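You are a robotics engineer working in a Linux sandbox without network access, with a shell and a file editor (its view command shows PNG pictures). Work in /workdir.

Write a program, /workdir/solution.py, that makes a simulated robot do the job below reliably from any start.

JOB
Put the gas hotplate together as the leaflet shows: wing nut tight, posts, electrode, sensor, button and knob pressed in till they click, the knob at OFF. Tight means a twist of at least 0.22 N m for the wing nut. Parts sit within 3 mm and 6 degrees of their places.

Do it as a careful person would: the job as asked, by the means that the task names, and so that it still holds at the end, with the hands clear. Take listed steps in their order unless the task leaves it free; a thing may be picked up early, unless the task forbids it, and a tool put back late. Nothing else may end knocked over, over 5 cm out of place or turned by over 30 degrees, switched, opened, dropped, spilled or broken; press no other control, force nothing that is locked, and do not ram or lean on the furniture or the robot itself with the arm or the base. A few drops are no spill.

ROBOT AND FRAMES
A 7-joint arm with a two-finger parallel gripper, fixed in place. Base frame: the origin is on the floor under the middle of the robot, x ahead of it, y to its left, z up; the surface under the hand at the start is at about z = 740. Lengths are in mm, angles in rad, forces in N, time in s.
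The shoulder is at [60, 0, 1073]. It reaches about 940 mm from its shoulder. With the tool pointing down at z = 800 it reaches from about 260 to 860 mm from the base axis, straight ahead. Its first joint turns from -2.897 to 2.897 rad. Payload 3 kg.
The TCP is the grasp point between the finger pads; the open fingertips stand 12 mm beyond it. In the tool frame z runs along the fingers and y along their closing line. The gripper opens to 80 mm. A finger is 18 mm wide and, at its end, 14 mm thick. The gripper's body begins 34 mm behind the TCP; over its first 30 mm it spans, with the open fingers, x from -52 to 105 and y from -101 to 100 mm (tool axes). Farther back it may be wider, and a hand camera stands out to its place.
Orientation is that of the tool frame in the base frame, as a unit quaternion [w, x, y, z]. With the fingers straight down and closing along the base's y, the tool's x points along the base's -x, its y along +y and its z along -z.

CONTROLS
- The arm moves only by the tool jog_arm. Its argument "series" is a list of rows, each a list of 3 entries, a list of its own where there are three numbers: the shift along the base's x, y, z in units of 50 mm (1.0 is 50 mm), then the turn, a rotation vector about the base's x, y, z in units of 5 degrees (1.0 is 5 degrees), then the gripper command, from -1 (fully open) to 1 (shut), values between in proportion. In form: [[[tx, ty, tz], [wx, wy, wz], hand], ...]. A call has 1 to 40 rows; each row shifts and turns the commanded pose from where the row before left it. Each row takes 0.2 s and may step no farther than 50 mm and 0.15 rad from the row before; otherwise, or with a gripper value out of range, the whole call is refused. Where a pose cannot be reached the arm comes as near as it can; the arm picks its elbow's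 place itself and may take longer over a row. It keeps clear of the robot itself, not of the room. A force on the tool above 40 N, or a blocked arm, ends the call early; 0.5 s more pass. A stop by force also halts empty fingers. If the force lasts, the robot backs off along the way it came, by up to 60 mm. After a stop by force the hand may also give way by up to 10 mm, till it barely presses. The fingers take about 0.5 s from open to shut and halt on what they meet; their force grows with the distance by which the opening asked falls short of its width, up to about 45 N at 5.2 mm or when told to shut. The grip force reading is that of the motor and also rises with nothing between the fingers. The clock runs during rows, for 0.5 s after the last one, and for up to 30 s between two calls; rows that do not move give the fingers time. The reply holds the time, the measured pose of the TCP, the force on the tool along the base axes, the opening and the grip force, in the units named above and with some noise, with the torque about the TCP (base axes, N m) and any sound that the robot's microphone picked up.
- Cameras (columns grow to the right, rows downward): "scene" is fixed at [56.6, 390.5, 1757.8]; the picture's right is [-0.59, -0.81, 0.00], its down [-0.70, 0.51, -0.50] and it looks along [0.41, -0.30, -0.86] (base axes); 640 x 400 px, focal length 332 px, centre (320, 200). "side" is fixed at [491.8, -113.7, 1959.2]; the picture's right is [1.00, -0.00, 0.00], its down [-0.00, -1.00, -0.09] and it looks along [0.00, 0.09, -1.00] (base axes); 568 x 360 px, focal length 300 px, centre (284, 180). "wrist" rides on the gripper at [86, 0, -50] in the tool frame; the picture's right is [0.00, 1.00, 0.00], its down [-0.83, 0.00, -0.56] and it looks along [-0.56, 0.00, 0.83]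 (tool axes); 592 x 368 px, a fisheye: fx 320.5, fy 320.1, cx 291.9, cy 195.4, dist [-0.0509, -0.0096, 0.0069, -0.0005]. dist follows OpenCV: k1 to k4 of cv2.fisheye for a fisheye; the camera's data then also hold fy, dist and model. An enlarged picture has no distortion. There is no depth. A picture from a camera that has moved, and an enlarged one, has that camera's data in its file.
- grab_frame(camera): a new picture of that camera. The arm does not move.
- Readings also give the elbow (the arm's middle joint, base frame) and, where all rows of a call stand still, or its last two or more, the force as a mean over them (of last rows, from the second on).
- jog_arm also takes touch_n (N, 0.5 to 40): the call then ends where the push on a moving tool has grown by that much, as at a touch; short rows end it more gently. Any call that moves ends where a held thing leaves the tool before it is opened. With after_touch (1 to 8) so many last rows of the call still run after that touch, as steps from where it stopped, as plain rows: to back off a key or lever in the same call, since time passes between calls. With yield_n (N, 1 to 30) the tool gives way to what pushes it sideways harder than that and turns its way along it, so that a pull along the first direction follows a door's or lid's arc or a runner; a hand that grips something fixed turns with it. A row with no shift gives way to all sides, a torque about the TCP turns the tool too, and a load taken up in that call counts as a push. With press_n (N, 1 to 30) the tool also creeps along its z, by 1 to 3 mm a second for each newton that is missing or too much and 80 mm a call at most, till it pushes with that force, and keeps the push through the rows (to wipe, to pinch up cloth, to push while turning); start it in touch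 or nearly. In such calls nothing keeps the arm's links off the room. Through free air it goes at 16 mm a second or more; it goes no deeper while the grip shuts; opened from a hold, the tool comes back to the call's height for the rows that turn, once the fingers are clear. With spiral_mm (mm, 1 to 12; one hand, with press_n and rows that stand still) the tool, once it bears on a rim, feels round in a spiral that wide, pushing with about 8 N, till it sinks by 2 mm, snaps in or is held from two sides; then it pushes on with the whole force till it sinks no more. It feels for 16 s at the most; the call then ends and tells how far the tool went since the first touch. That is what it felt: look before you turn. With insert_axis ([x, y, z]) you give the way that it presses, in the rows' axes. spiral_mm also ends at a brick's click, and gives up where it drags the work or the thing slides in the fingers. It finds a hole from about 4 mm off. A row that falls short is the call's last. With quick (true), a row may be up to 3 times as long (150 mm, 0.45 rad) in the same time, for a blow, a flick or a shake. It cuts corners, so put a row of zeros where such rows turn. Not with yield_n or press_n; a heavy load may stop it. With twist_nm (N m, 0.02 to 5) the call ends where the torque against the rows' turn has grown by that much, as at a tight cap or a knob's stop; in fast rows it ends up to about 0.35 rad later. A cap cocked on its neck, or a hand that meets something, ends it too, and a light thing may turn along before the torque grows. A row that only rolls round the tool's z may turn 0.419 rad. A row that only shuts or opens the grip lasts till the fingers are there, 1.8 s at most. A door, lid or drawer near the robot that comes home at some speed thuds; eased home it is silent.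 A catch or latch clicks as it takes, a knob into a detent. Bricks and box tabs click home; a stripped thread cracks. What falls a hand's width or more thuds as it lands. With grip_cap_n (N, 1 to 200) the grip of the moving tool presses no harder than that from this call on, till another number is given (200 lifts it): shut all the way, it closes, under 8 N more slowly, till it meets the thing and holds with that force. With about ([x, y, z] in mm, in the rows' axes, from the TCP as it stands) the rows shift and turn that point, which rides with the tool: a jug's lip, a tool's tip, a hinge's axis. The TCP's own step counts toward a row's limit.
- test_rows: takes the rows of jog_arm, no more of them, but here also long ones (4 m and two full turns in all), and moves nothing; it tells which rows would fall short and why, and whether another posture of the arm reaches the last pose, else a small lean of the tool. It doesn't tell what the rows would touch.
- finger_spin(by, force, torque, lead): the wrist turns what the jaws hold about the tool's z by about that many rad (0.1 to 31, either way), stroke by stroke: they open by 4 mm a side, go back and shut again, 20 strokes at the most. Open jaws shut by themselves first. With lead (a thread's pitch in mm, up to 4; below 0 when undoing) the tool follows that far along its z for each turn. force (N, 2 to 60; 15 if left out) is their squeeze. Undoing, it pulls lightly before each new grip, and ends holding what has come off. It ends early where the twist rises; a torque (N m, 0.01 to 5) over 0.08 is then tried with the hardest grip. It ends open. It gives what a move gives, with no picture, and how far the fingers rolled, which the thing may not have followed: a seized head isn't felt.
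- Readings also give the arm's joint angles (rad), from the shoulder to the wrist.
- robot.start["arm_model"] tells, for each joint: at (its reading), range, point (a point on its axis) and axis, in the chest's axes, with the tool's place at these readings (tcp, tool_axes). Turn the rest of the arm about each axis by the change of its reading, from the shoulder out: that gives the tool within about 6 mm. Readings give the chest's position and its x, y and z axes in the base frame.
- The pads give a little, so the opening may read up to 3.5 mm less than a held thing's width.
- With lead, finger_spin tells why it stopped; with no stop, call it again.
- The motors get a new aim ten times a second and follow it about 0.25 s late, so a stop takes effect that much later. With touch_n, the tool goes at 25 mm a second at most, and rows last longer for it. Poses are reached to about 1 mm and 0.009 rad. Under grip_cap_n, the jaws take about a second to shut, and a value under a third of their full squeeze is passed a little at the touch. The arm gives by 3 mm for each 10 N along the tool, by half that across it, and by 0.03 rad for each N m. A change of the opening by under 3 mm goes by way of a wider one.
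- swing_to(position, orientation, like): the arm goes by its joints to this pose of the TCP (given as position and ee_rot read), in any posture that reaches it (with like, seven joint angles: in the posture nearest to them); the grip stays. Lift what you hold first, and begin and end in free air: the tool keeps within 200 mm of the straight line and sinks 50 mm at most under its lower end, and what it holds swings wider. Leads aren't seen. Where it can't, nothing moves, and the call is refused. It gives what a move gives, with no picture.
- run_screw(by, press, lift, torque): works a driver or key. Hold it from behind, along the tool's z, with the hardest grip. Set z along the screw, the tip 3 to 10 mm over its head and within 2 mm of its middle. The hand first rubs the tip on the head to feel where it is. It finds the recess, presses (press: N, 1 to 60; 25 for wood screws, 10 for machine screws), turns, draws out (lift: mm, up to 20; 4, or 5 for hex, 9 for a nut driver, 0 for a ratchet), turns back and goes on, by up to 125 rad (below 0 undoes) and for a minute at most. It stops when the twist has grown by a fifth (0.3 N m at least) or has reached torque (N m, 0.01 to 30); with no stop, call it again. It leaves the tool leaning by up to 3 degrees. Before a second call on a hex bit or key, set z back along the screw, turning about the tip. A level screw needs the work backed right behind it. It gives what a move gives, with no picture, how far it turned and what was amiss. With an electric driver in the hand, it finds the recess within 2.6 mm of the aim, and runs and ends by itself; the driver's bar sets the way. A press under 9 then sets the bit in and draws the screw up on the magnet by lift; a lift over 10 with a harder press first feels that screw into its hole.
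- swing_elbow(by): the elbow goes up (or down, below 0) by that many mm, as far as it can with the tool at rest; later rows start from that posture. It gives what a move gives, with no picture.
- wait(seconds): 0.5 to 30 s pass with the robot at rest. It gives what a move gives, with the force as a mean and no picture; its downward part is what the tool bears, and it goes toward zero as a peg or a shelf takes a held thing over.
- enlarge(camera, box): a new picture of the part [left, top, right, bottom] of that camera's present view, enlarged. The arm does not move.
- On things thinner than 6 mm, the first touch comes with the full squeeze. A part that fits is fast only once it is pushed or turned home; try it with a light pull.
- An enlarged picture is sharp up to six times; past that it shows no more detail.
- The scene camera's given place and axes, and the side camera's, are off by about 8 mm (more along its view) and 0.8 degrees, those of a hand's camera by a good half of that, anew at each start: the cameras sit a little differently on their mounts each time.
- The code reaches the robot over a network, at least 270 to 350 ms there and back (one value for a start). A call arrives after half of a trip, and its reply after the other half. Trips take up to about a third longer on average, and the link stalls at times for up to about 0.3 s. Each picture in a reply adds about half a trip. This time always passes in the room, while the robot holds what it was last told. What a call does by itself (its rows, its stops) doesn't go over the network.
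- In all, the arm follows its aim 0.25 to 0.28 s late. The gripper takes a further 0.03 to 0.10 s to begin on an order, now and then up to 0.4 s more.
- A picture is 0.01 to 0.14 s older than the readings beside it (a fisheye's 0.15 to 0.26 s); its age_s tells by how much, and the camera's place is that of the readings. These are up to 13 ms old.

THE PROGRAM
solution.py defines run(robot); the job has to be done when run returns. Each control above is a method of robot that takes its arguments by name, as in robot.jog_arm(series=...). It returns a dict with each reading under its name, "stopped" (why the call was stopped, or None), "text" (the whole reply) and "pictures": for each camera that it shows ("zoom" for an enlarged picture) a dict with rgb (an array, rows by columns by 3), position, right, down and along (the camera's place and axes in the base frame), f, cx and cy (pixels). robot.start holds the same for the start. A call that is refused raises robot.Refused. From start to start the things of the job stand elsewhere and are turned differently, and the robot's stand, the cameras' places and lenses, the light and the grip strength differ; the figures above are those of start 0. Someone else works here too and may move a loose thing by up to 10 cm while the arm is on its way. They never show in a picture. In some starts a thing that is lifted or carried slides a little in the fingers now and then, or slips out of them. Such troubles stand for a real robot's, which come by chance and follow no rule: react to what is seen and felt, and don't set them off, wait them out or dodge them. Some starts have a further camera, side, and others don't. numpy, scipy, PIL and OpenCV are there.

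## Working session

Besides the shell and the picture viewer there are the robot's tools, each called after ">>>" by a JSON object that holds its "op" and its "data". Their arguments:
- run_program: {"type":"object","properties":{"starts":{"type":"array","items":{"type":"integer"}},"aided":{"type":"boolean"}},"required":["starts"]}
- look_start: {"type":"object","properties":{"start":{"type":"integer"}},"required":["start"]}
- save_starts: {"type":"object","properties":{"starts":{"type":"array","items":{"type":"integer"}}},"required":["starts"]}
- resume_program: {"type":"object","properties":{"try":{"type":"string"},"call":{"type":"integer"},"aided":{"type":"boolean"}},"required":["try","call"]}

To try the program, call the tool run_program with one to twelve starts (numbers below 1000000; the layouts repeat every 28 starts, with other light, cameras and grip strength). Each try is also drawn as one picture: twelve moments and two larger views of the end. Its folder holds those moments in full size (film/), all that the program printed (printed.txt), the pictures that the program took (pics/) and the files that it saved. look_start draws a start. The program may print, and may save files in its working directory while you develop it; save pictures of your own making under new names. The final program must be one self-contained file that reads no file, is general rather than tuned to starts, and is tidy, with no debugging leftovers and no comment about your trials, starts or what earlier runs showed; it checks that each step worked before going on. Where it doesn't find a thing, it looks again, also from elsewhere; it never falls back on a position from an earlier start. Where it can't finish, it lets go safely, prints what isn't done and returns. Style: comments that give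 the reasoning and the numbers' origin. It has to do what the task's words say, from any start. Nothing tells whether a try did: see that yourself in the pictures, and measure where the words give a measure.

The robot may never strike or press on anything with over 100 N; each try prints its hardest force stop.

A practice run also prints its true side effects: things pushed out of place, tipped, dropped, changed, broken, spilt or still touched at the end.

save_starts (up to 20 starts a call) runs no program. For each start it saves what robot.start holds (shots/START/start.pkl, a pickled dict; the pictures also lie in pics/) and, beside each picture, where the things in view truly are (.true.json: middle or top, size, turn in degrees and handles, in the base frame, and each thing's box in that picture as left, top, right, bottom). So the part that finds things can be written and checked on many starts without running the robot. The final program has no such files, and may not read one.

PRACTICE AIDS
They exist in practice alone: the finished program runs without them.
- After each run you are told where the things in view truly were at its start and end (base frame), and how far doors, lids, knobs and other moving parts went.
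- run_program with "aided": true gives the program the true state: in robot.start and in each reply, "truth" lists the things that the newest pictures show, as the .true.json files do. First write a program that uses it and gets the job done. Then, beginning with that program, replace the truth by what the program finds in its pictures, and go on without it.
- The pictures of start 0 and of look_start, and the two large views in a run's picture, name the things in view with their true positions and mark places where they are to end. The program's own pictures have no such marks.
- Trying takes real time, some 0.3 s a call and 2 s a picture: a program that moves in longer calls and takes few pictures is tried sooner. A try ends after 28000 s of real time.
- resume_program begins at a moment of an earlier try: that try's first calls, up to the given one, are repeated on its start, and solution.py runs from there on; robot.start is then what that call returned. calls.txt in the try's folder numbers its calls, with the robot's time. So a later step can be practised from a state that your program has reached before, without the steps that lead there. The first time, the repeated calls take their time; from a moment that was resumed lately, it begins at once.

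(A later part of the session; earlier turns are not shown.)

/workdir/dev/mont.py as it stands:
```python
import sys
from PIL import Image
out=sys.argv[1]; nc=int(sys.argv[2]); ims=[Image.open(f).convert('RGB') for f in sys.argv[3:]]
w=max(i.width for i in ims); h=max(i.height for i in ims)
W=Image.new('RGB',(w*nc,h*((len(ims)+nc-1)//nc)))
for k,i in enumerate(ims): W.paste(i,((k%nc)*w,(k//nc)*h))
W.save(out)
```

```bash
cd /workdir
cat > dev/base1.py <<'EOF'
import numpy as np, cv2, pickle, time
from scipy.spatial.transform import Rotation as Rot
np.set_printoptions(precision=2,suppress=True,linewidth=200)
def quat2R(q): return Rot.from_quat([q[1],q[2],q[3],q[0]]).as_matrix()
def R2quat(R):
    x,y,z,w=Rot.from_matrix(R).as_quat(); return [float(w),float(x),float(y),float(z)]
def rot(v): return Rot.from_rotvec(v).as_matrix()
def Rz(a): return rot([0,0,a])
D=np.radians
DOWN=np.array([[-1.,0,0],[0,1,0],[0,0,-1]])
def down(yaw,pitch=0,roll=0): return Rz(yaw)@rot([0,pitch,0])@rot([roll,0,0])@DOWN
class Arm:
    def __init__(s,robot):
        s.r=robot; s.g=-1; s.take(robot.start); s.cp,s.cR=s.p,s.R
    def take(s,r):
        s.last=r; s.p=np.array(r['position']); s.R=quat2R(r['ee_rot']); return r
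    def show(s,tag):
        r=s.last; x=[l for l in r['text'].split('\n') if l.split(':')[0] not in('time_s','position','ee_rot','wrist_force','wrist_torque','width','gripper_force','joint angles','elbow','chest position','chest axes') and 'joints allow' not in l]
        print(tag,r['time_s'],s.p,'F',r['wrist_force'],'M',r['wrist_torque'],'w',r['width'],r['gripper_force'],[l[:230] for l in x])
    def go(s,p,R=None,w=None,step=45,rs=0.14,hold=0,**kw):
        R=s.cR if R is None else R
        if w is not None: s.g=1-w/40
        d=np.array(p,float)-s.cp; w=Rot.from_matrix(R@s.cR.T).as_rotvec()
        n=int(min(40-hold,max(1,np.ceil(np.linalg.norm(d)/step),np.ceil(np.linalg.norm(w)/rs))))
        rows=[[(d/n/50).tolist(),(np.degrees(w)/n/5).tolist(),s.g]]*n+[[[0,0,0],[0,0,0],s.g]]*hold
        r=s.take(s.r.jog_arm(series=rows,**kw))
        if r['stopped'] or 'press_n' in kw or 'yield_n' in kw: s.cp,s.cR=s.p,(R if np.linalg.norm(w)<1e-3 else s.R)
        else: s.cp,s.cR=np.array(p,float),R
        return r
    def rel(s,d,**kw): return s.go(s.cp+d,**kw)
    def grip(s,w,**kw): return s.go(s.cp,w=w,hold=1,**kw)
    def swing(s,p,R,like=None):
        az=np.arctan2(p[1],p[0]-60); yaw=np.arctan2(-R[0,1],R[1,1])
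        q7=(az-yaw+3.9)%(2*np.pi)-3.9
        r=s.take(s.r.swing_to(position=list(map(float,p)),orientation=R2quat(R),like=like or [az,0.1,0,2.2,0,0.9,float(np.clip(q7,-3.6,2))])); s.cp,s.cR=np.array(p,float),R
    def zoom(s,half,c=(292,195)):
        return s.r.enlarge(camera='wrist',box=[c[0]-half,c[1]-half,c[0]+half,c[1]+half])['pictures']['zoom']
    def scene(s,P,half=40,cam='scene'):
        p=s.pics[cam]; d=np.array(P)-p['position']; u=p['cx']+p['f']*(d@p['right'])/(d@p['along']); v=p['cy']+p['f']*(d@p['down'])/(d@p['along'])
        h,w=p['rgb'].shape[:2]
        s.r.enlarge(camera=cam,box=[max(0,u-half*1.6),max(0,v-half),min(w,u+half*1.6),min(h,v+half)])
CAM=np.array([86,0,-50.]); ALONG=np.array([-.5614,0,.8276])
def view_pose(target,dist,yaw,tilt):
    R=down(yaw,0.596-tilt)
    return np.array(target)-R@(ALONG*dist+CAM),R
EOF
cat dev/base1.py > solution.py; cat >> solution.py <<'EOF'
def run(robot):
    a=Arm(robot); a.pics=robot.start['pictures']
    # stand the arm at (395,-299), yaw 166, on its end
    y=D(166-180); u=np.array([np.cos(y),np.sin(y),0]); c=np.array([395,-299,747.])
    G=c+28*u+[0,0,6.5]
    a.swing(G+[0,0,150],down(y,D(35))); a.grip(34); a.go(G+[0,0,30]); a.go(G,step=10,touch_n=3); a.show('down')
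    a.grip(0); a.show('grip'); a.zoom(170)
    a.rel([0,0,130],hold=3); a.show('lift')
    R=down(y,D(-55)); a.go([400,-290,880],R,hold=2); a.show('turned'); a.scene(a.p); a.zoom(170)
    a.go([400,-290,825]); a.go([400,-290,805],step=2,touch_n=1.5); a.show('stand'); a.scene(a.p)
    a.grip(30); a.show('open'); a.go(a.cp-R[:,2]*60); a.scene(a.p); a.zoom(170)
    a.rel([0,0,100])
    # plate
    y=D(-93+180); u=np.array([np.cos(y),np.sin(y),0]); c=np.array([624,279,754.])
    G=c-166*u
    a.swing(G+[0,0,150],down(y)); a.grip(50); a.go(G+[0,0,30]); a.go(G,step=10,touch_n=3); a.show('down')
    a.grip(0); a.show('grip')
    for i in range(6):
        a.rel([0,0,8],step=4,hold=3); a.show('lift')
    a.scene(c,50); a.zoom(170)
    a.take(robot.wait(seconds=5)); a.show('wait'); a.scene(c,50)
    a.go(G,step=4,touch_n=15); a.show('down'); a.grip(50); a.rel([0,0,100])
EOF
cat > dev/pics.sh <<'EOF'
#!/bin/bash
# montage of the last run's own pictures: pics.sh ncols scale [first count]
d=$(ls -d /workdir/runs/* | tail -1); F=($(ls $d/pics/*.png | grep -v '/000_')); echo $d ${#F[@]}
python3 - $1 $2 ${F[@]:${3:-0}:${4:-100}} <<'PY'
import sys
from PIL import Image
nc=int(sys.argv[1]); s=float(sys.argv[2]); ims=[Image.open(f).convert('RGB') for f in sys.argv[3:]]
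ims=[i.resize((int(i.width*s),int(i.height*s)),Image.LANCZOS) for i in ims]
w=max(i.width for i in ims); h=max(i.height for i in ims)
W=Image.new('RGB',(w*nc,h*((len(ims)+nc-1)//nc)))
for k,i in enumerate(ims): W.paste(i,((k%nc)*w,(k//nc)*h))
W.save('/tmp/a.png')
PY
EOF
chmod +x dev/pics.sh
```

```text
(no output)
```

>>> {"op": "run_program", "data": {"starts": [0]}}

```text
start 0: the program ran to its end; ended at 65 s after 36 calls; force stops 0; side effects: none; picture: runs/009_start0/film.png
truly, at the start (base frame, mm): gas hotplate drum middle [583.0, -110.0, 784.0], turned -91.0 degrees; burner hub middle [386.0, 81.0, 754.0], turned -75.0 degrees; burner arm middle [395.0, -299.0, 747.0], turned 166.0 degrees; burner arm middle [626.0, -528.0, 747.0], turned 130.0 degrees; burner arm middle [798.0, -392.0, 747.0], turned -167.0 degrees; burner arm middle [352.0, -146.0, 747.0], turned 62.0 degrees; burner arm middle [587.0, -309.0, 762.0], turned -119.0 degrees; burner arm middle [736.0, -325.0, 751.0], turned 5.0 degrees; burner cover middle [393.0, 428.0, 745.0], turned -42.0 degrees; crepe plate middle [624.0, 279.0, 752.0], turned -93.0 degrees; wing nut middle [394.0, 238.0, 749.0], turned -71.0 degrees; plate post middle [565.0, -444.0, 788.0], turned -94.0 degrees; plate post middle [609.0, -448.0, 788.0], turned -94.0 degrees; plate post middle [654.0, -451.0, 788.0], turned -94.0 degrees; spark electrode middle [520.0, -441.0, 776.0], turned -94.0 degrees; flame sensor middle [475.0, -438.0, 776.0], turned -94.0 degrees
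truly, at the end (base frame, mm): gas hotplate drum middle [583.0, -110.0, 784.0], turned -91.0 degrees; burner hub middle [386.0, 81.0, 754.0], turned -75.0 degrees; burner arm middle [382.0, -233.0, 747.0], turned 166.0 degrees; burner arm middle [626.0, -528.0, 747.0], turned 130.0 degrees; burner arm middle [798.0, -392.0, 747.0], turned -167.0 degrees; burner arm middle [352.0, -146.0, 747.0], turned 62.0 degrees; burner arm middle [587.0, -309.0, 762.0], turned -119.0 degrees; burner arm middle [736.0, -325.0, 751.0], turned 5.0 degrees; burner cover middle [393.0, 428.0, 745.0], turned -42.0 degrees; crepe plate middle [625.0, 279.0, 752.0], turned -93.0 degrees; wing nut middle [394.0, 238.0, 749.0], turned -71.0 degrees; plate post middle [565.0, -444.0, 788.0], turned -94.0 degrees; plate post middle [609.0, -448.0, 788.0], turned -94.0 degrees; plate post middle [654.0, -451.0, 788.0], turned -94.0 degrees; gas knob middle [425.0, 326.0, 751.0], turned 32.0 degrees; red spark button middle [455.0, 63.0, 748.0], turned -90.0 degrees
down 8.0 [ 421.3 -305.6  755.2] F [-0.3, 0.1, 0.3] M [-0.03, 0.0, 0.0] w 33.8 0.1 ["stopped in row 3: the force on the tool changed by as much as was asked; the commanded pose now lies on the row's line, as far along as the tool got"]
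grip 9.5 [ 421.3 -305.6  755.2] F [0.1, 0.2, -0.6] M [0.0, 0.04, 0.02] w 0.0 34.7 ['mean force: [-0.02, 0.04, -0.01]']
lift 12.2 [ 421.9 -308.1  886. ] F [-0.2, -0.2, 0.8] M [0.0, -0.01, 0.0] w 0.0 35.0 ['mean force: [-0.6, -0.17, 0.82]']
turned 16.0 [ 400.5 -290.2  881. ] F [0.5, -0.2, 0.4] M [0.03, -0.02, -0.01] w 0.0 34.7 ['mean force: [0.16, 0.14, -0.11]']
stand 21.5 [ 401.1 -290.   805.8] F [-0.9, -0.6, 0.8] M [0.03, 0.01, 0.0] w 0.0 34.9 []
open 23.6 [ 400.7 -290.3  806.4] F [-0.8, 1.0, -0.2] M [0.0, 0.0, 0.0] w 29.9 0.2 ['mean force: [0.11, -0.06, 0.21]']
down 36.9 [614.1 112.7 767.3] F [0.6, 0.5, 0.2] M [0.02, 0.0, 0.01] w 50.0 0.1 ["stopped in row 3: the force on the tool changed by as much as was asked; the commanded pose now lies on the row's line, as far along as the tool got"]
grip 38.4 [614.8 112.6 767.6] F [0.3, -0.6, 1.3] M [0.13, -0.05, 0.18] w 21.8 44.8 ['mean force: [0.31, -0.38, 0.3]']
lift 40.3 [614.5 112.9 773.6] F [-0.7, 0.7, -6.3] M [-0.39, -0.01, 0.07] w 21.8 44.5 ['mean force: [-0.11, 0.52, -5.67]']
lift 42.2 [614.4 113.6 781.8] F [0.2, 1.7, -6.2] M [-0.33, -0.03, 0.08] w 21.8 44.6 ['mean force: [-0.18, 1.54, -5.82]']
lift 44.0 [616.  112.8 791.1] F [0.0, -1.0, -5.6] M [-0.37, 0.1, 0.08] w 21.8 45.2 ['mean force: [-0.15, 0.0, -5.87]']
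lift 46.0 [615.8 112.9 798.4] F [-0.6, 0.0, -6.4] M [-0.39, -0.06, 0.05] w 21.8 45.4 ['mean force: [-0.35, 0.48, -6.65]']
lift 47.9 [615.9 112.8 807.1] F [-0.4, 0.9, -6.7] M [-0.38, 0.02, 0.07] w 21.8 45.2 ['mean force: [0.02, 0.89, -6.64]']
lift 49.9 [615.7 112.4 815.2] F [-0.4, 0.6, -6.8] M [-0.37, 0.01, 0.04] w 21.8 44.9 ['mean force: [-0.13, 0.69, -6.92]']
wait 56.9 [615.6 112.3 815.2] F [0.6, 0.4, -6.4] M [-0.41, 0.03, 0.04] w 21.8 45.3 ['mean force: [0.02, 0.98, -6.84]']
down 61.5 [617.4 112.2 768.1] F [-0.5, -0.5, -2.6] M [0.33, 0.25, 0.11] w 21.8 45.0 ["stopped in row 16: the force on the tool changed by as much as was asked; the commanded pose now lies on the row's line, as far along as the tool got"]
```

```bash
cd /workdir; dev/pics.sh 3 0.8; head -8 $(ls -d runs/* | tail -1)/printed.txt
```

```text
/workdir/runs/009_start0 9
down 8.0 [ 421.3 -305.6  755.2] F [-0.3, 0.1, 0.3] M [-0.03, 0.0, 0.0] w 33.8 0.1 ["stopped in row 3: the force on the tool changed by as much as was asked; the commanded pose now lies on the row's line, as far along as the tool got"]
grip 9.5 [ 421.3 -305.6  755.2] F [0.1, 0.2, -0.6] M [0.0, 0.04, 0.02] w 0.0 34.7 ['mean force: [-0.02, 0.04, -0.01]']
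lift 12.2 [ 421.9 -308.1  886. ] F [-0.2, -0.2, 0.8] M [0.0, -0.01, 0.0] w 0.0 35.0 ['mean force: [-0.6, -0.17, 0.82]']
turned 16.0 [ 400.5 -290.2  881. ] F [0.5, -0.2, 0.4] M [0.03, -0.02, -0.01] w 0.0 34.7 ['mean force: [0.16, 0.14, -0.11]']
stand 21.5 [ 401.1 -290.   805.8] F [-0.9, -0.6, 0.8] M [0.03, 0.01, 0.0] w 0.0 34.9 []
open 23.6 [ 400.7 -290.3  806.4] F [-0.8, 1.0, -0.2] M [0.0, 0.0, 0.0] w 29.9 0.2 ['mean force: [0.11, -0.06, 0.21]']
down 36.9 [614.1 112.7 767.3] F [0.6, 0.5, 0.2] M [0.02, 0.0, 0.01] w 50.0 0.1 ["stopped in row 3: the force on the tool changed by as much as was asked; the commanded pose now lies on the row's line, as far along as the tool got"]
grip 38.4 [614.8 112.6 767.6] F [0.3, -0.6, 1.3] M [0.13, -0.05, 0.18] w 21.8 44.8 ['mean force: [0.31, -0.38, 0.3]']
```

View /tmp/a.png

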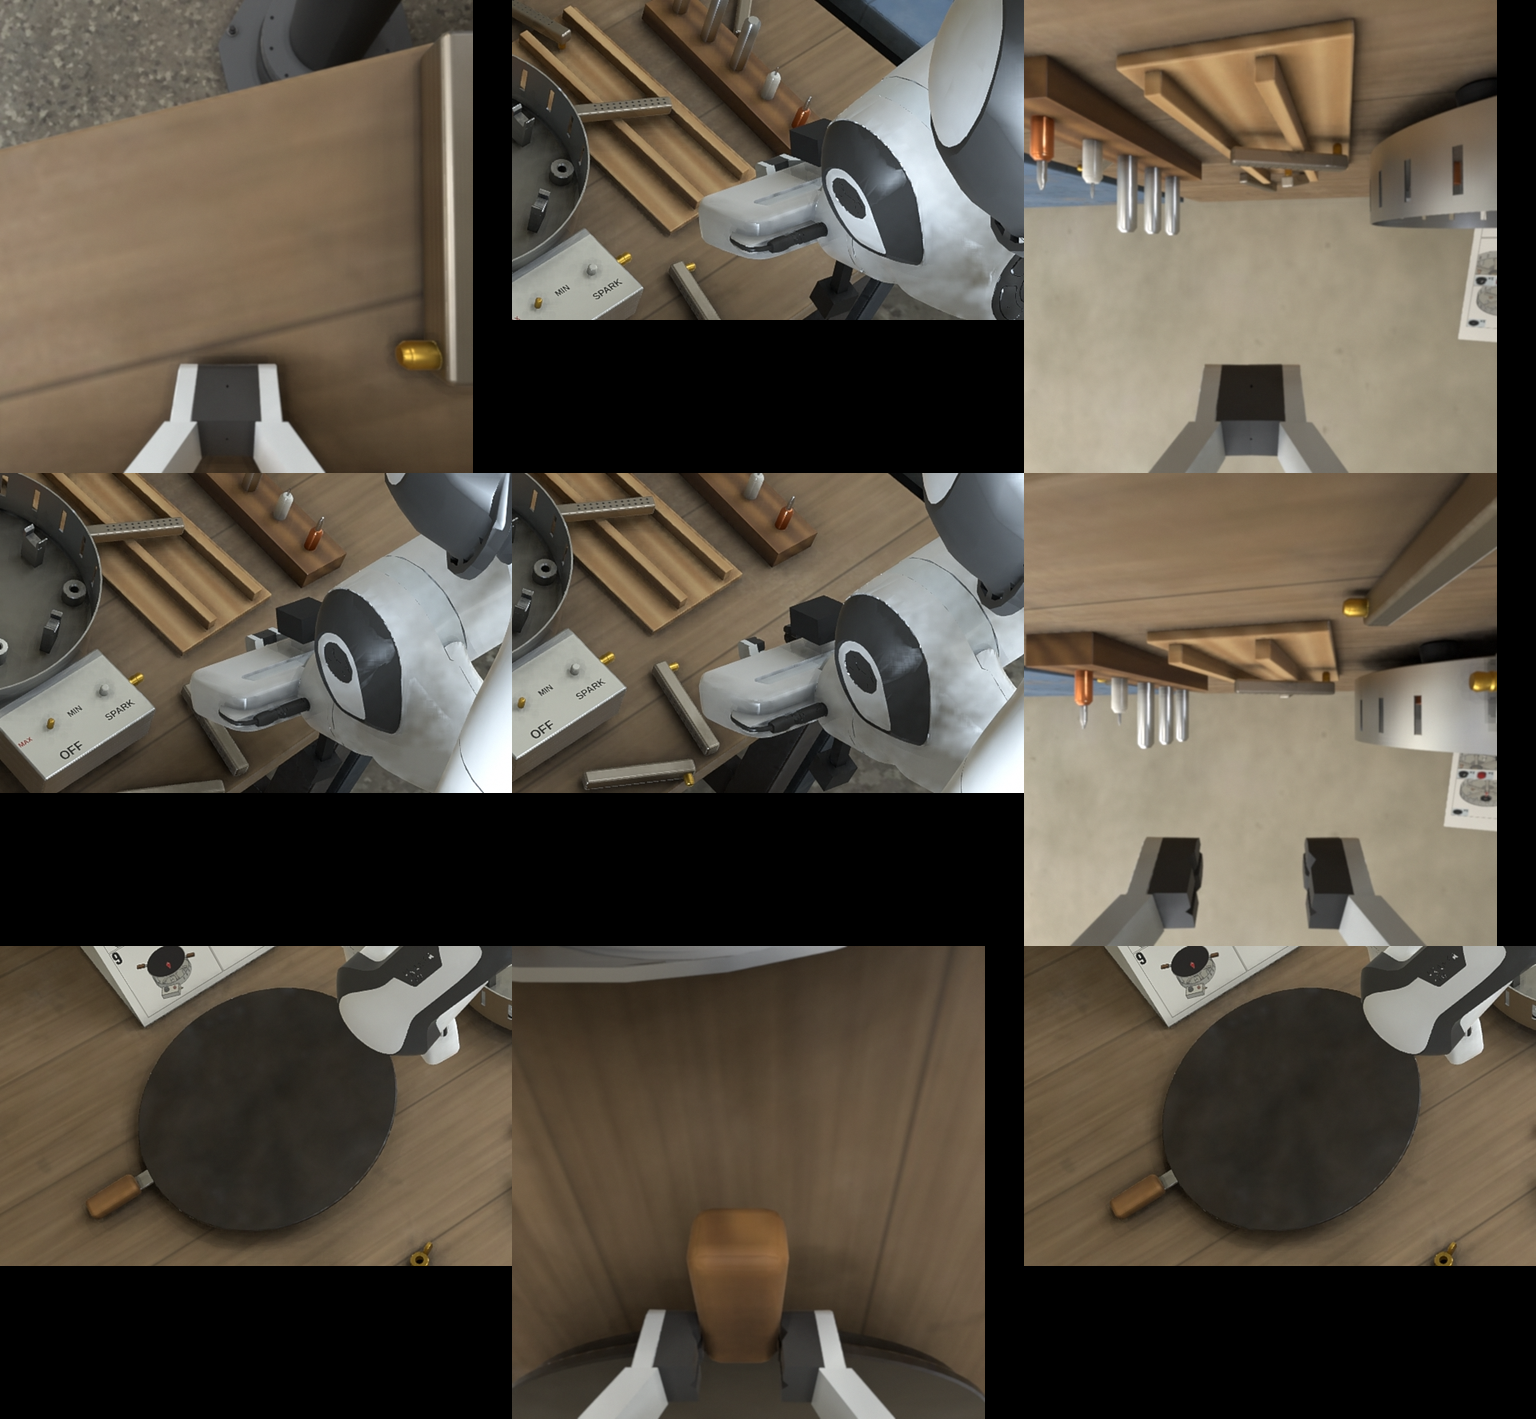

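```bash
cd /workdir
cat dev/base1.py > solution.py; cat >> solution.py <<'EOF'
def run(robot):
    a=Arm(robot); a.pics=robot.start['pictures']
    y=D(166-180); u=np.array([np.cos(y),np.sin(y),0]); c=np.array([395,-299,747.])
    G=c+28*u+[0,0,8]
    a.swing(G+[0,0,150],down(y,D(35))); a.grip(34); a.go(G+[0,0,30]); a.zoom(170)
    r=a.go(a.cp,hold=1); print([t for t in robot.grab_frame(camera='wrist')['truth'] if 'arm' in t['name'] and t['centre'][0]<420])
    c=np.array([382,-233,747.]); G=c+28*u+[0,0,8]+np.cross([0,0,1],u)*5.5
    a.go(G+[0,0,30]); a.go(G,step=10,touch_n=3); a.show('down')
    a.grip(0); a.show('grip'); a.zoom(170)
    a.rel([0,0,130],hold=3); a.show('lift')
    R=down(y,D(-55)); a.go([400,-290,880],R,hold=2); a.show('turned'); a.scene(a.p); a.zoom(170)
    a.go([400,-290,830]); a.go([400,-290,805],step=2,touch_n=1.5); a.show('stand'); a.scene(a.p)
    a.grip(30); a.show('open'); a.go(a.cp-R[:,2]*60); a.scene(a.p); a.zoom(170)
    a.rel([0,0,100])
    y=D(-93); u=-np.array([np.cos(y),np.sin(y),0]); c=np.array([624,279,755.])
    G=c+180*u
    a.swing(G+[0,0,150],down(y)); a.grip(50); a.go(G+[0,0,30]); a.go(G,step=10,touch_n=3); a.show('down')
    a.grip(0); a.show('grip')
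    for k in range(1,6):
        yy=y+D(9*k); u=-np.array([np.cos(yy),np.sin(yy),0]); a.go(c+180*u+[0,0,1],down(yy),step=8); a.show('turn')
    a.grip(50); a.rel([0,0,60])
    G=c+162*u
    R=down(yy+np.pi,D(48))
    a.swing(G+[0,0,150],R); a.go(G+[0,0,30]); a.go(G,step=5,touch_n=3); a.show('down'); a.zoom(170); a.scene(G,30)
    a.grip(0); a.show('grip')
    for i in range(8):
        a.rel([0,0,10],step=4,hold=3); a.show('lift')
    a.scene(c,50); a.zoom(170)
    a.take(robot.wait(seconds=10)); a.show('wait'); a.scene(c,50);a.scene(G,30)
    a.go(G,step=4,touch_n=15); a.show('down'); a.grip(50); a.rel([0,0,100])
EOF
sed -i 's/print(tag,r\[.time_s.\],s.p,/print(tag,s.p,/; s/l\[:230\]/l[:60] if "as much as was asked" in l else l[:230]/' dev/base1.py solution.py
```

```text
(no output)
```

>>> {"op": "run_program", "data": {"starts": [0], "aided": true}}

```text
start 0: the program ran to its end; ended at 108 s after 56 calls; force stops 0; side effects: none; picture: runs/010_start0/film.png
truly, at the start (base frame, mm): gas hotplate drum middle [583.0, -110.0, 784.0], turned -91.0 degrees; burner hub middle [386.0, 81.0, 754.0], turned -75.0 degrees; burner arm middle [395.0, -299.0, 747.0], turned 166.0 degrees; burner arm middle [626.0, -528.0, 747.0], turned 130.0 degrees; burner arm middle [798.0, -392.0, 747.0], turned -167.0 degrees; burner arm middle [352.0, -146.0, 747.0], turned 62.0 degrees; burner arm middle [587.0, -309.0, 762.0], turned -119.0 degrees; burner arm middle [736.0, -325.0, 751.0], turned 5.0 degrees; burner cover middle [393.0, 428.0, 745.0], turned -42.0 degrees; crepe plate middle [624.0, 279.0, 752.0], turned -93.0 degrees; wing nut middle [394.0, 238.0, 749.0], turned -71.0 degrees; plate post middle [565.0, -444.0, 788.0], turned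 -94.0 degrees; plate post middle [609.0, -448.0, 788.0], turned -94.0 degrees; plate post middle [654.0, -451.0, 788.0], turned -94.0 degrees; spark electrode middle [520.0, -441.0, 776.0], turned -94.0 degrees; flame sensor middle [475.0, -438.0, 776.0], turned -94.0 degrees
truly, at the end (base frame, mm): gas hotplate drum middle [576.0, -110.0, 791.0], turned -91.0 degrees; burner hub middle [386.0, 81.0, 754.0], turned -75.0 degrees; burner arm middle [395.0, -299.0, 747.0], turned 166.0 degrees; burner arm middle [626.0, -528.0, 747.0], turned 130.0 degrees; burner arm middle [798.0, -392.0, 747.0], turned -167.0 degrees; burner arm middle [352.0, -146.0, 747.0], turned 62.0 degrees; burner arm middle [587.0, -309.0, 762.0], turned -119.0 degrees; burner arm middle [736.0, -325.0, 751.0], turned 5.0 degrees; burner cover middle [393.0, 428.0, 745.0], turned -42.0 degrees; crepe plate middle [622.0, 280.0, 752.0], turned -48.0 degrees; wing nut middle [394.0, 238.0, 749.0], turned -71.0 degrees; plate post middle [565.0, -444.0, 788.0], turned -94.0 degrees; plate post middle [609.0, -448.0, 788.0], turned -94.0 degrees; plate post middle [654.0, -451.0, 788.0], turned -94.0 degrees; spark electrode middle [520.0, -441.0, 776.0], turned -94.0 degrees; flame sensor middle [475.0, -438.0, 776.0], turned -94.0 degrees
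 0.8] M [0.01, -0.03, -0.01] w 0.1 34.8 ['mean force: [-0.11, -0.11, -0.06]']
lift [ 412.2 -235.2  909.5] F [-0.7, -0.4, 0.5] M [-0.03, 0.01, 0.03] w 0.1 35.5 ['mean force: [-0.21, -0.21, 0.69]']
turned [ 400.8 -291.5  881.4] F [0.1, 0.5, -0.1] M [0.04, -0.01, 0.01] w 0.1 34.7 ['mean force: [0.09, 0.11, -0.39]']
stand [ 401.3 -292.3  805.7] F [0.0, 0.0, -0.3] M [0.0, -0.02, 0.01] w 0.1 34.9 []
open [ 401.4 -292.2  805.8] F [0.6, -0.1, -0.6] M [-0.04, 0.0, -0.01] w 30.2 0.0 ['mean force: [-0.13, 0.03, 0.0]']
down [633.5 458.9 754.1] F [-0.5, -0.1, -1.0] M [0.0, 0.01, 0.03] w 50.1 0.0 []
grip [633.9 458.6 754.1] F [-0.3, 0.3, 0.8] M [-0.07, 0.02, 0.0] w 22.1 45.1 ['mean force: [0.12, 0.0, -0.14]']
turn [605.5 457.9 756. ] F [-1.9, -0.5, 0.1] M [0.13, -0.04, -0.53] w 22.1 45.0 []
turn [577.7 453.1 755.6] F [-2.3, -1.5, -3.4] M [-0.29, -0.05, -0.63] w 22.1 45.4 []
turn [551.5 443.1 756.5] F [-1.0, -1.1, -3.8] M [0.01, -0.06, -0.53] w 22.0 45.2 []
turn [526.2 429.  757.8] F [-2.9, -1.3, -3.2] M [-0.4, -0.11, -0.63] w 22.2 44.9 []
turn [503.8 413.1 758.8] F [-1.3, 0.8, -4.2] M [-0.08, -0.08, -0.3] w 21.9 45.3 []
down [515.6 398.8 755. ] F [0.1, 0.4, 0.8] M [-0.01, 0.01, -0.04] w 49.9 0.0 []
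grip [515.5 398.8 755.1] F [-0.5, -0.5, -0.2] M [0.0, 0.08, -0.05] w 22.1 45.0 ['mean force: [-0.12, 0.07, 0.1]']
lift [515.7 399.1 764.5] F [0.1, -1.2, -6.1] M [0.23, 0.14, -0.24] w 22.1 44.7 ['mean force: [0.02, -0.71, -6.0]']
lift [515.9 398.7 774.7] F [-0.6, -0.6, -5.5] M [0.28, 0.32, -0.24] w 22.1 45.0 ['mean force: [-0.41, -0.77, -6.06]']
lift [516. 399. 784.] F [0.9, 0.2, -8.7] M [0.63, 0.65, -0.17] w 22.1 45.1 ['mean force: [-0.05, -0.23, -8.09]']
lift [515.9 399.1 794.6] F [-0.3, 0.2, -9.1] M [0.81, 0.8, -0.05] w 22.1 45.0 ['mean force: [-0.3, 0.34, -8.81]']
lift [515.4 400.1 803.5] F [0.3, 0.6, -10.8] M [1.18, 1.03, 0.03] w 22.1 44.4 ['mean force: [-0.01, -0.39, -10.07]']
lift [515.2 399.6 815. ] F [-0.7, 0.3, -7.8] M [0.4, 0.32, 0.08] w 22.1 45.0 ['mean force: [0.19, 0.18, -6.96]']
lift [514.7 399.6 824.6] F [0.8, 0.7, -9.5] M [1.01, 0.95, 0.03] w 22.1 44.9 ['mean force: [0.18, -0.02, -9.76]']
lift [514.8 400.  834. ] F [-0.1, 0.2, -10.5] M [1.13, 0.99, -0.03] w 22.1 44.4 ['mean force: [-0.12, 0.17, -10.25]']
wait [515.2 400.2 833.7] F [-0.6, -1.0, -8.2] M [0.67, 0.57, 0.01] w 21.9 44.6 ['mean force: [-0.46, 0.45, -8.19]']
down [514.6 400.2 761.1] F [-0.9, -0.5, -1.7] M [0.39, 0.23, 0.11] w 21.9 45.1 ['stopped in row 20: the force on the tool changed by as much ']
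```

```bash
cd /workdir; dev/pics.sh 4 0.7; head -8 $(ls -d runs/* | tail -1)/printed.txt
```

```text
/workdir/runs/010_start0 14
[{'name': 'burner arm', 'centre': [395.0, -299.0, 747.0], 'size': [98.0, 14.0, 23.0], 'yaw': 166.0, 'tilt': 90, 'foot_top_z': [740.0, 754.0]}, {'name': 'burner arm', 'centre': [352.0, -146.0, 747.0], 'size': [98.0, 14.0, 23.0], 'yaw': 62.0, 'tilt': 90, 'foot_top_z': [740.0, 754.0]}]
down [ 409.1 -232.9  779.5] F [-0.2, -0.2, 0.6] M [0.01, 0.0, 0.01] w 33.6 0.0 ['stopped in row 2: the force on the tool changed by as much a']
grip [ 409.9 -233.2  779.6] F [0.0, 0.0, 0.8] M [0.01, -0.03, -0.01] w 0.1 34.8 ['mean force: [-0.11, -0.11, -0.06]']
lift [ 412.2 -235.2  909.5] F [-0.7, -0.4, 0.5] M [-0.03, 0.01, 0.03] w 0.1 35.5 ['mean force: [-0.21, -0.21, 0.69]']
turned [ 400.8 -291.5  881.4] F [0.1, 0.5, -0.1] M [0.04, -0.01, 0.01] w 0.1 34.7 ['mean force: [0.09, 0.11, -0.39]']
stand [ 401.3 -292.3  805.7] F [0.0, 0.0, -0.3] M [0.0, -0.02, 0.01] w 0.1 34.9 []
open [ 401.4 -292.2  805.8] F [0.6, -0.1, -0.6] M [-0.04, 0.0, -0.01] w 30.2 0.0 ['mean force: [-0.13, 0.03, 0.0]']
down [633.5 458.9 754.1] F [-0.5, -0.1, -1.0] M [0.0, 0.01, 0.03] w 50.1 0.0 []
```

View /tmp/a.png

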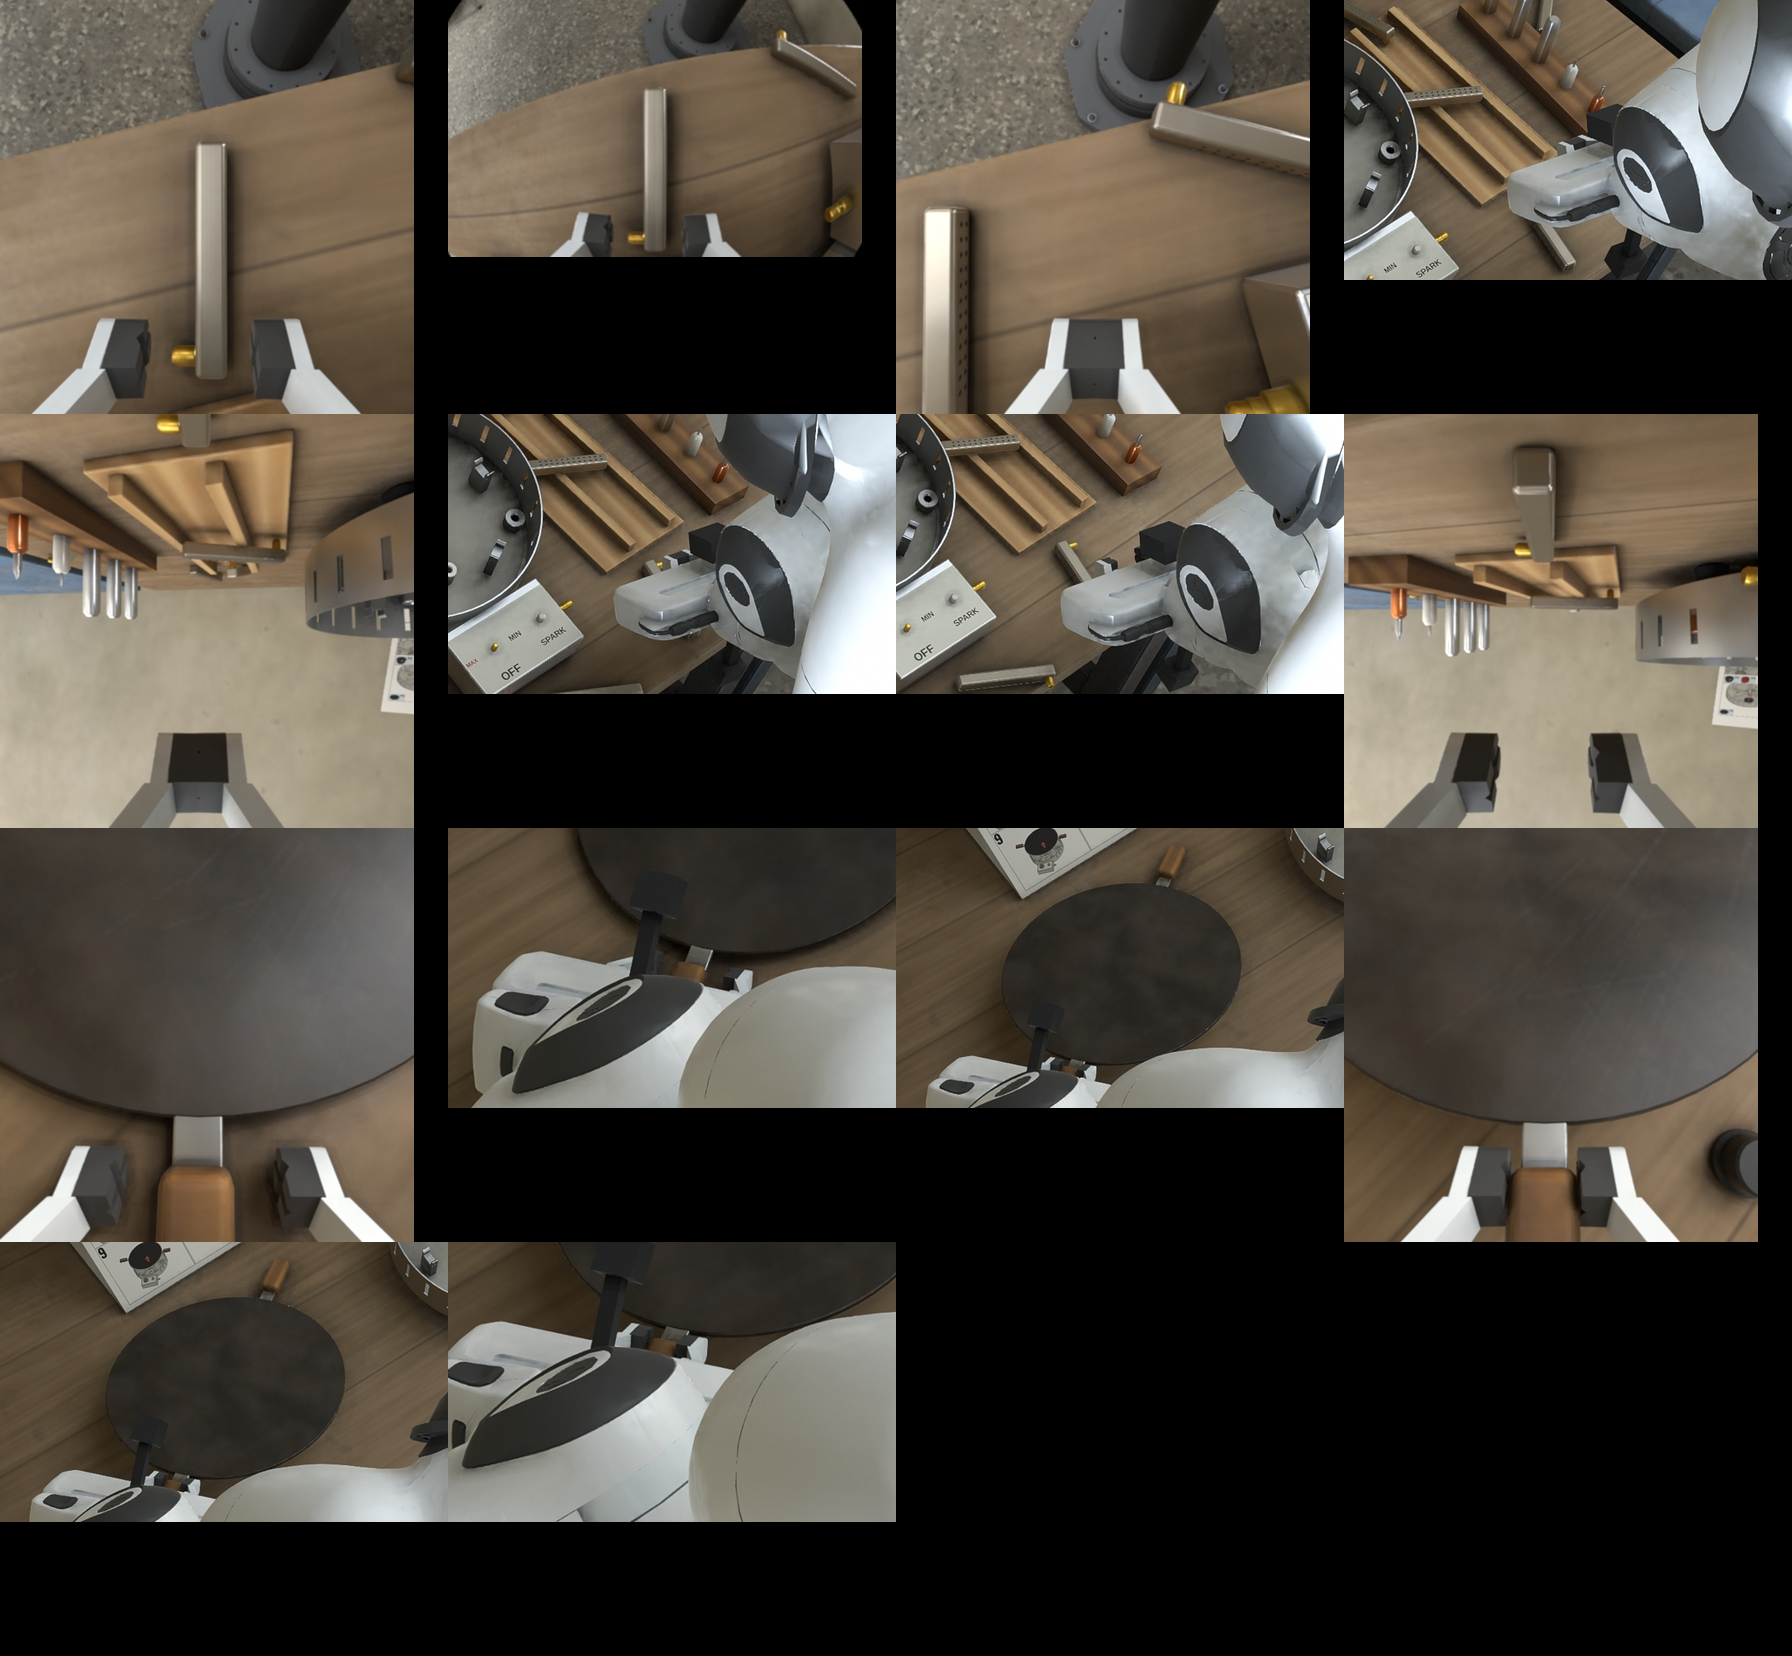

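```bash
cd /workdir; python3 -c "
from PIL import Image
i=Image.open('runs/010_start0/film.png'); i.crop((0,600,1280,1000)).save('/tmp/a.png')"; ls runs/010_start0/film runs/010_start0/pics | head -70 | tr '\n' ' '; cat runs/010_start0/pics/*zoom.true.json | python3 -c "
import sys,re
print(re.findall(r'gas hotplate drum[^}]*',sys.stdin.read()))"
```

```text
runs/010_start0/film: 00_0s.png 01_11s.png 02_19s.png 03_32s.png 04_39s.png 05_50s.png 06_58s.png 07_69s.png 08_76s.png 09_87s.png 10_98s.png 11_108s.png  runs/010_start0/pics: 000_scene.json 000_scene.png 000_side.json 000_side.png 000_wrist.json 000_wrist.png 005_zoom.json 005_zoom.png 007_wrist.json 007_wrist.png 012_zoom.json 012_zoom.png 016_zoom.json 016_zoom.png 017_zoom.json 017_zoom.png 021_zoom.json 021_zoom.png 024_zoom.json 024_zoom.png 025_zoom.json 025_zoom.png 048_zoom.json 048_zoom.png 049_zoom.json 049_zoom.png 062_zoom.json 062_zoom.png 063_zoom.json 063_zoom.png 067_zoom.json 067_zoom.png 068_zoom.json 068_zoom.png []cat: 'runs/010_start0/pics/*zoom.true.json': No such file or directory
```

View /tmp/a.png

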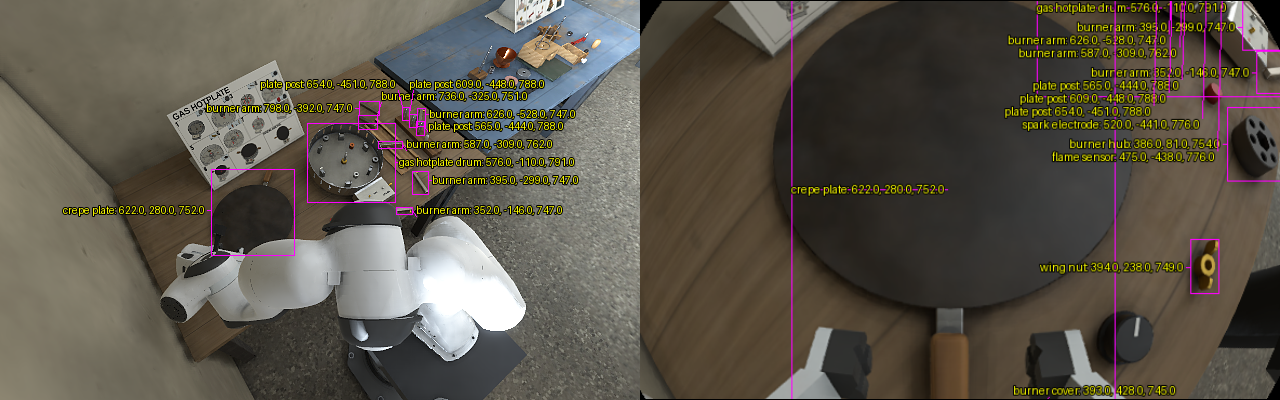

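```bash
cd /workdir; python3 dev/mont.py /tmp/a.png 2 runs/010_start0/film/{02,03,05,09,10,11}_*.png
```

```text
(no output)
```

View /tmp/a.png

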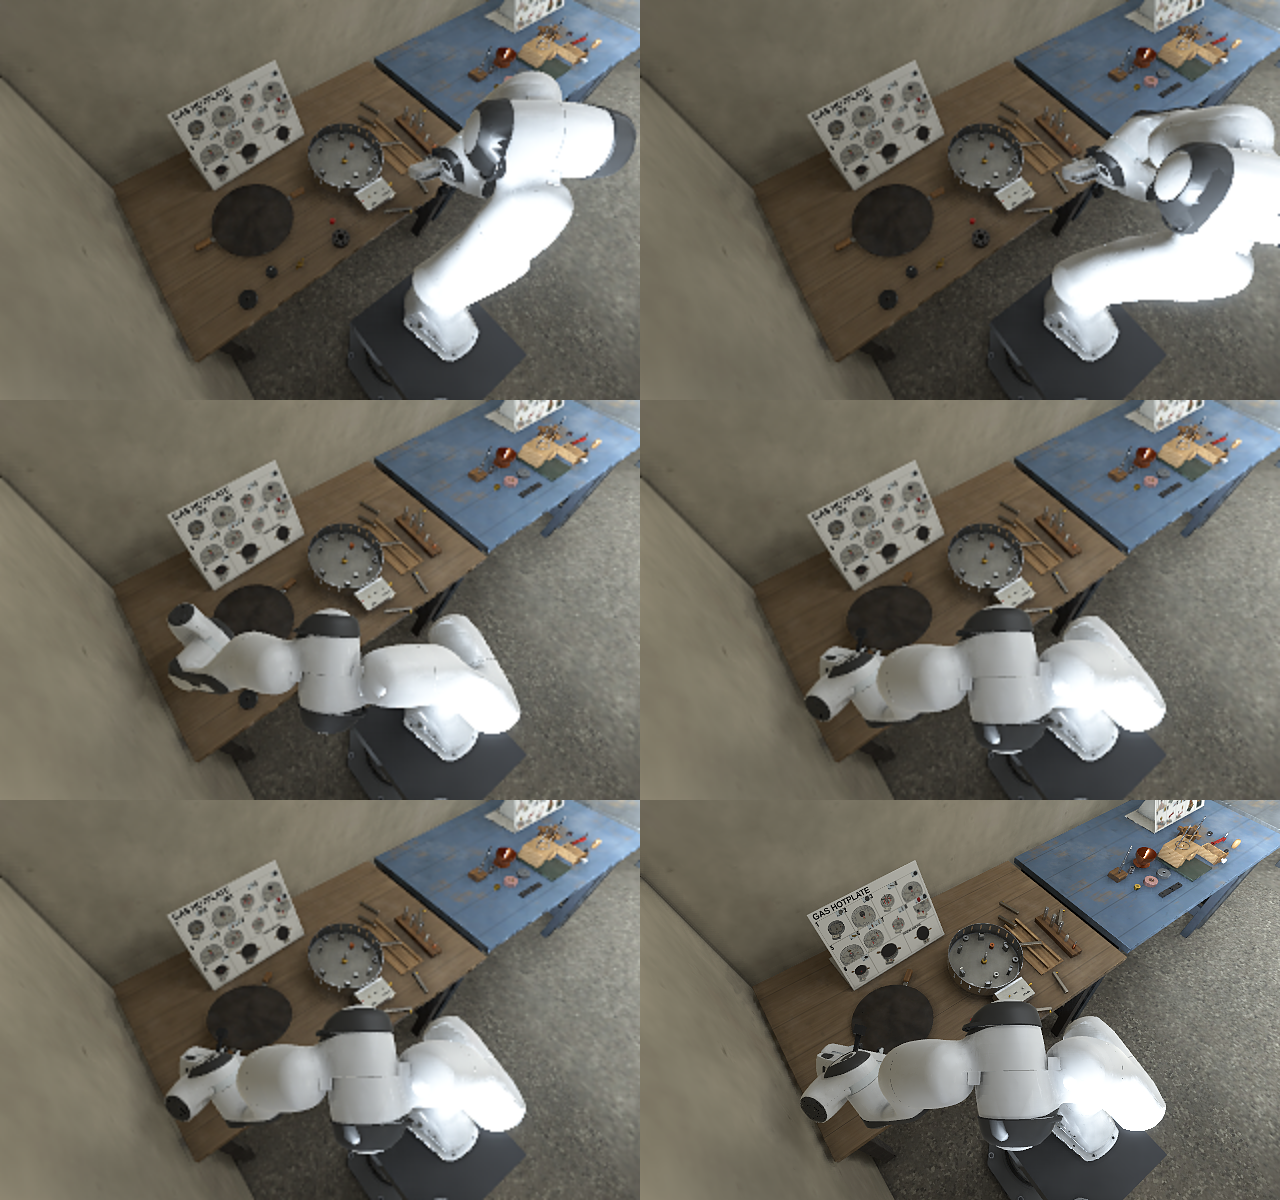

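```bash
cd /workdir
cat dev/base1.py > solution.py; cat >> solution.py <<'EOF'
def run(robot):
    a=Arm(robot); a.pics=robot.start['pictures']
    def tr(): print([(t['centre'],t['tilt']) for t in robot.grab_frame(camera='scene')['truth'] if 'drum' in t['name']])
    R=down(D(-90+20),D(-42)); a.swing([520,170,900],R); a.go([520,170,790]); a.zoom(130)
    a.go([520,170,900])
    a.swing([440,-110,900],down(D(0))); a.grip(0); a.go([440,-110,830]); a.go([440,-110,790],step=2,touch_n=1); a.show('touch'); tr()
    for i in range(10):
        a.rel([0,0,-3],step=1,hold=3); a.show('press')
    tr()
    a.rel([0,0,40],step=1); tr()
    a.rel([0,0,60]); tr()
    a.grip(80);a.swing([520,170,900],R); a.go([520,170,790]); a.zoom(130); a.go([520,170,900])
    y=D(166-180); u=np.array([np.cos(y),np.sin(y),0]); c=np.array([395,-299,747.])
    G=c+28*u+[0,0,8]+np.cross([0,0,1],u)*5.5
    a.swing(G+[0,0,150],down(y,D(35))); a.grip(34); a.go(G+[0,0,30]); a.go(G,step=10,touch_n=3); a.show('down')
    a.grip(0); a.show('grip')
    a.rel([0,0,130],hold=3); a.show('lift')
    R=down(y,D(-55)); a.go([400,-320,880],R,hold=2); a.show('turned'); a.zoom(170)
    a.go([400,-320,830]); a.go([400,-320,805],step=2,touch_n=1.5); a.show('stand'); a.scene(a.p)
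    a.grip(30); a.show('open'); a.go(a.cp-R[:,2]*60); a.scene(a.p); a.zoom(170)
    a.rel([0,0,100])
EOF
```

```text
(no output)
```

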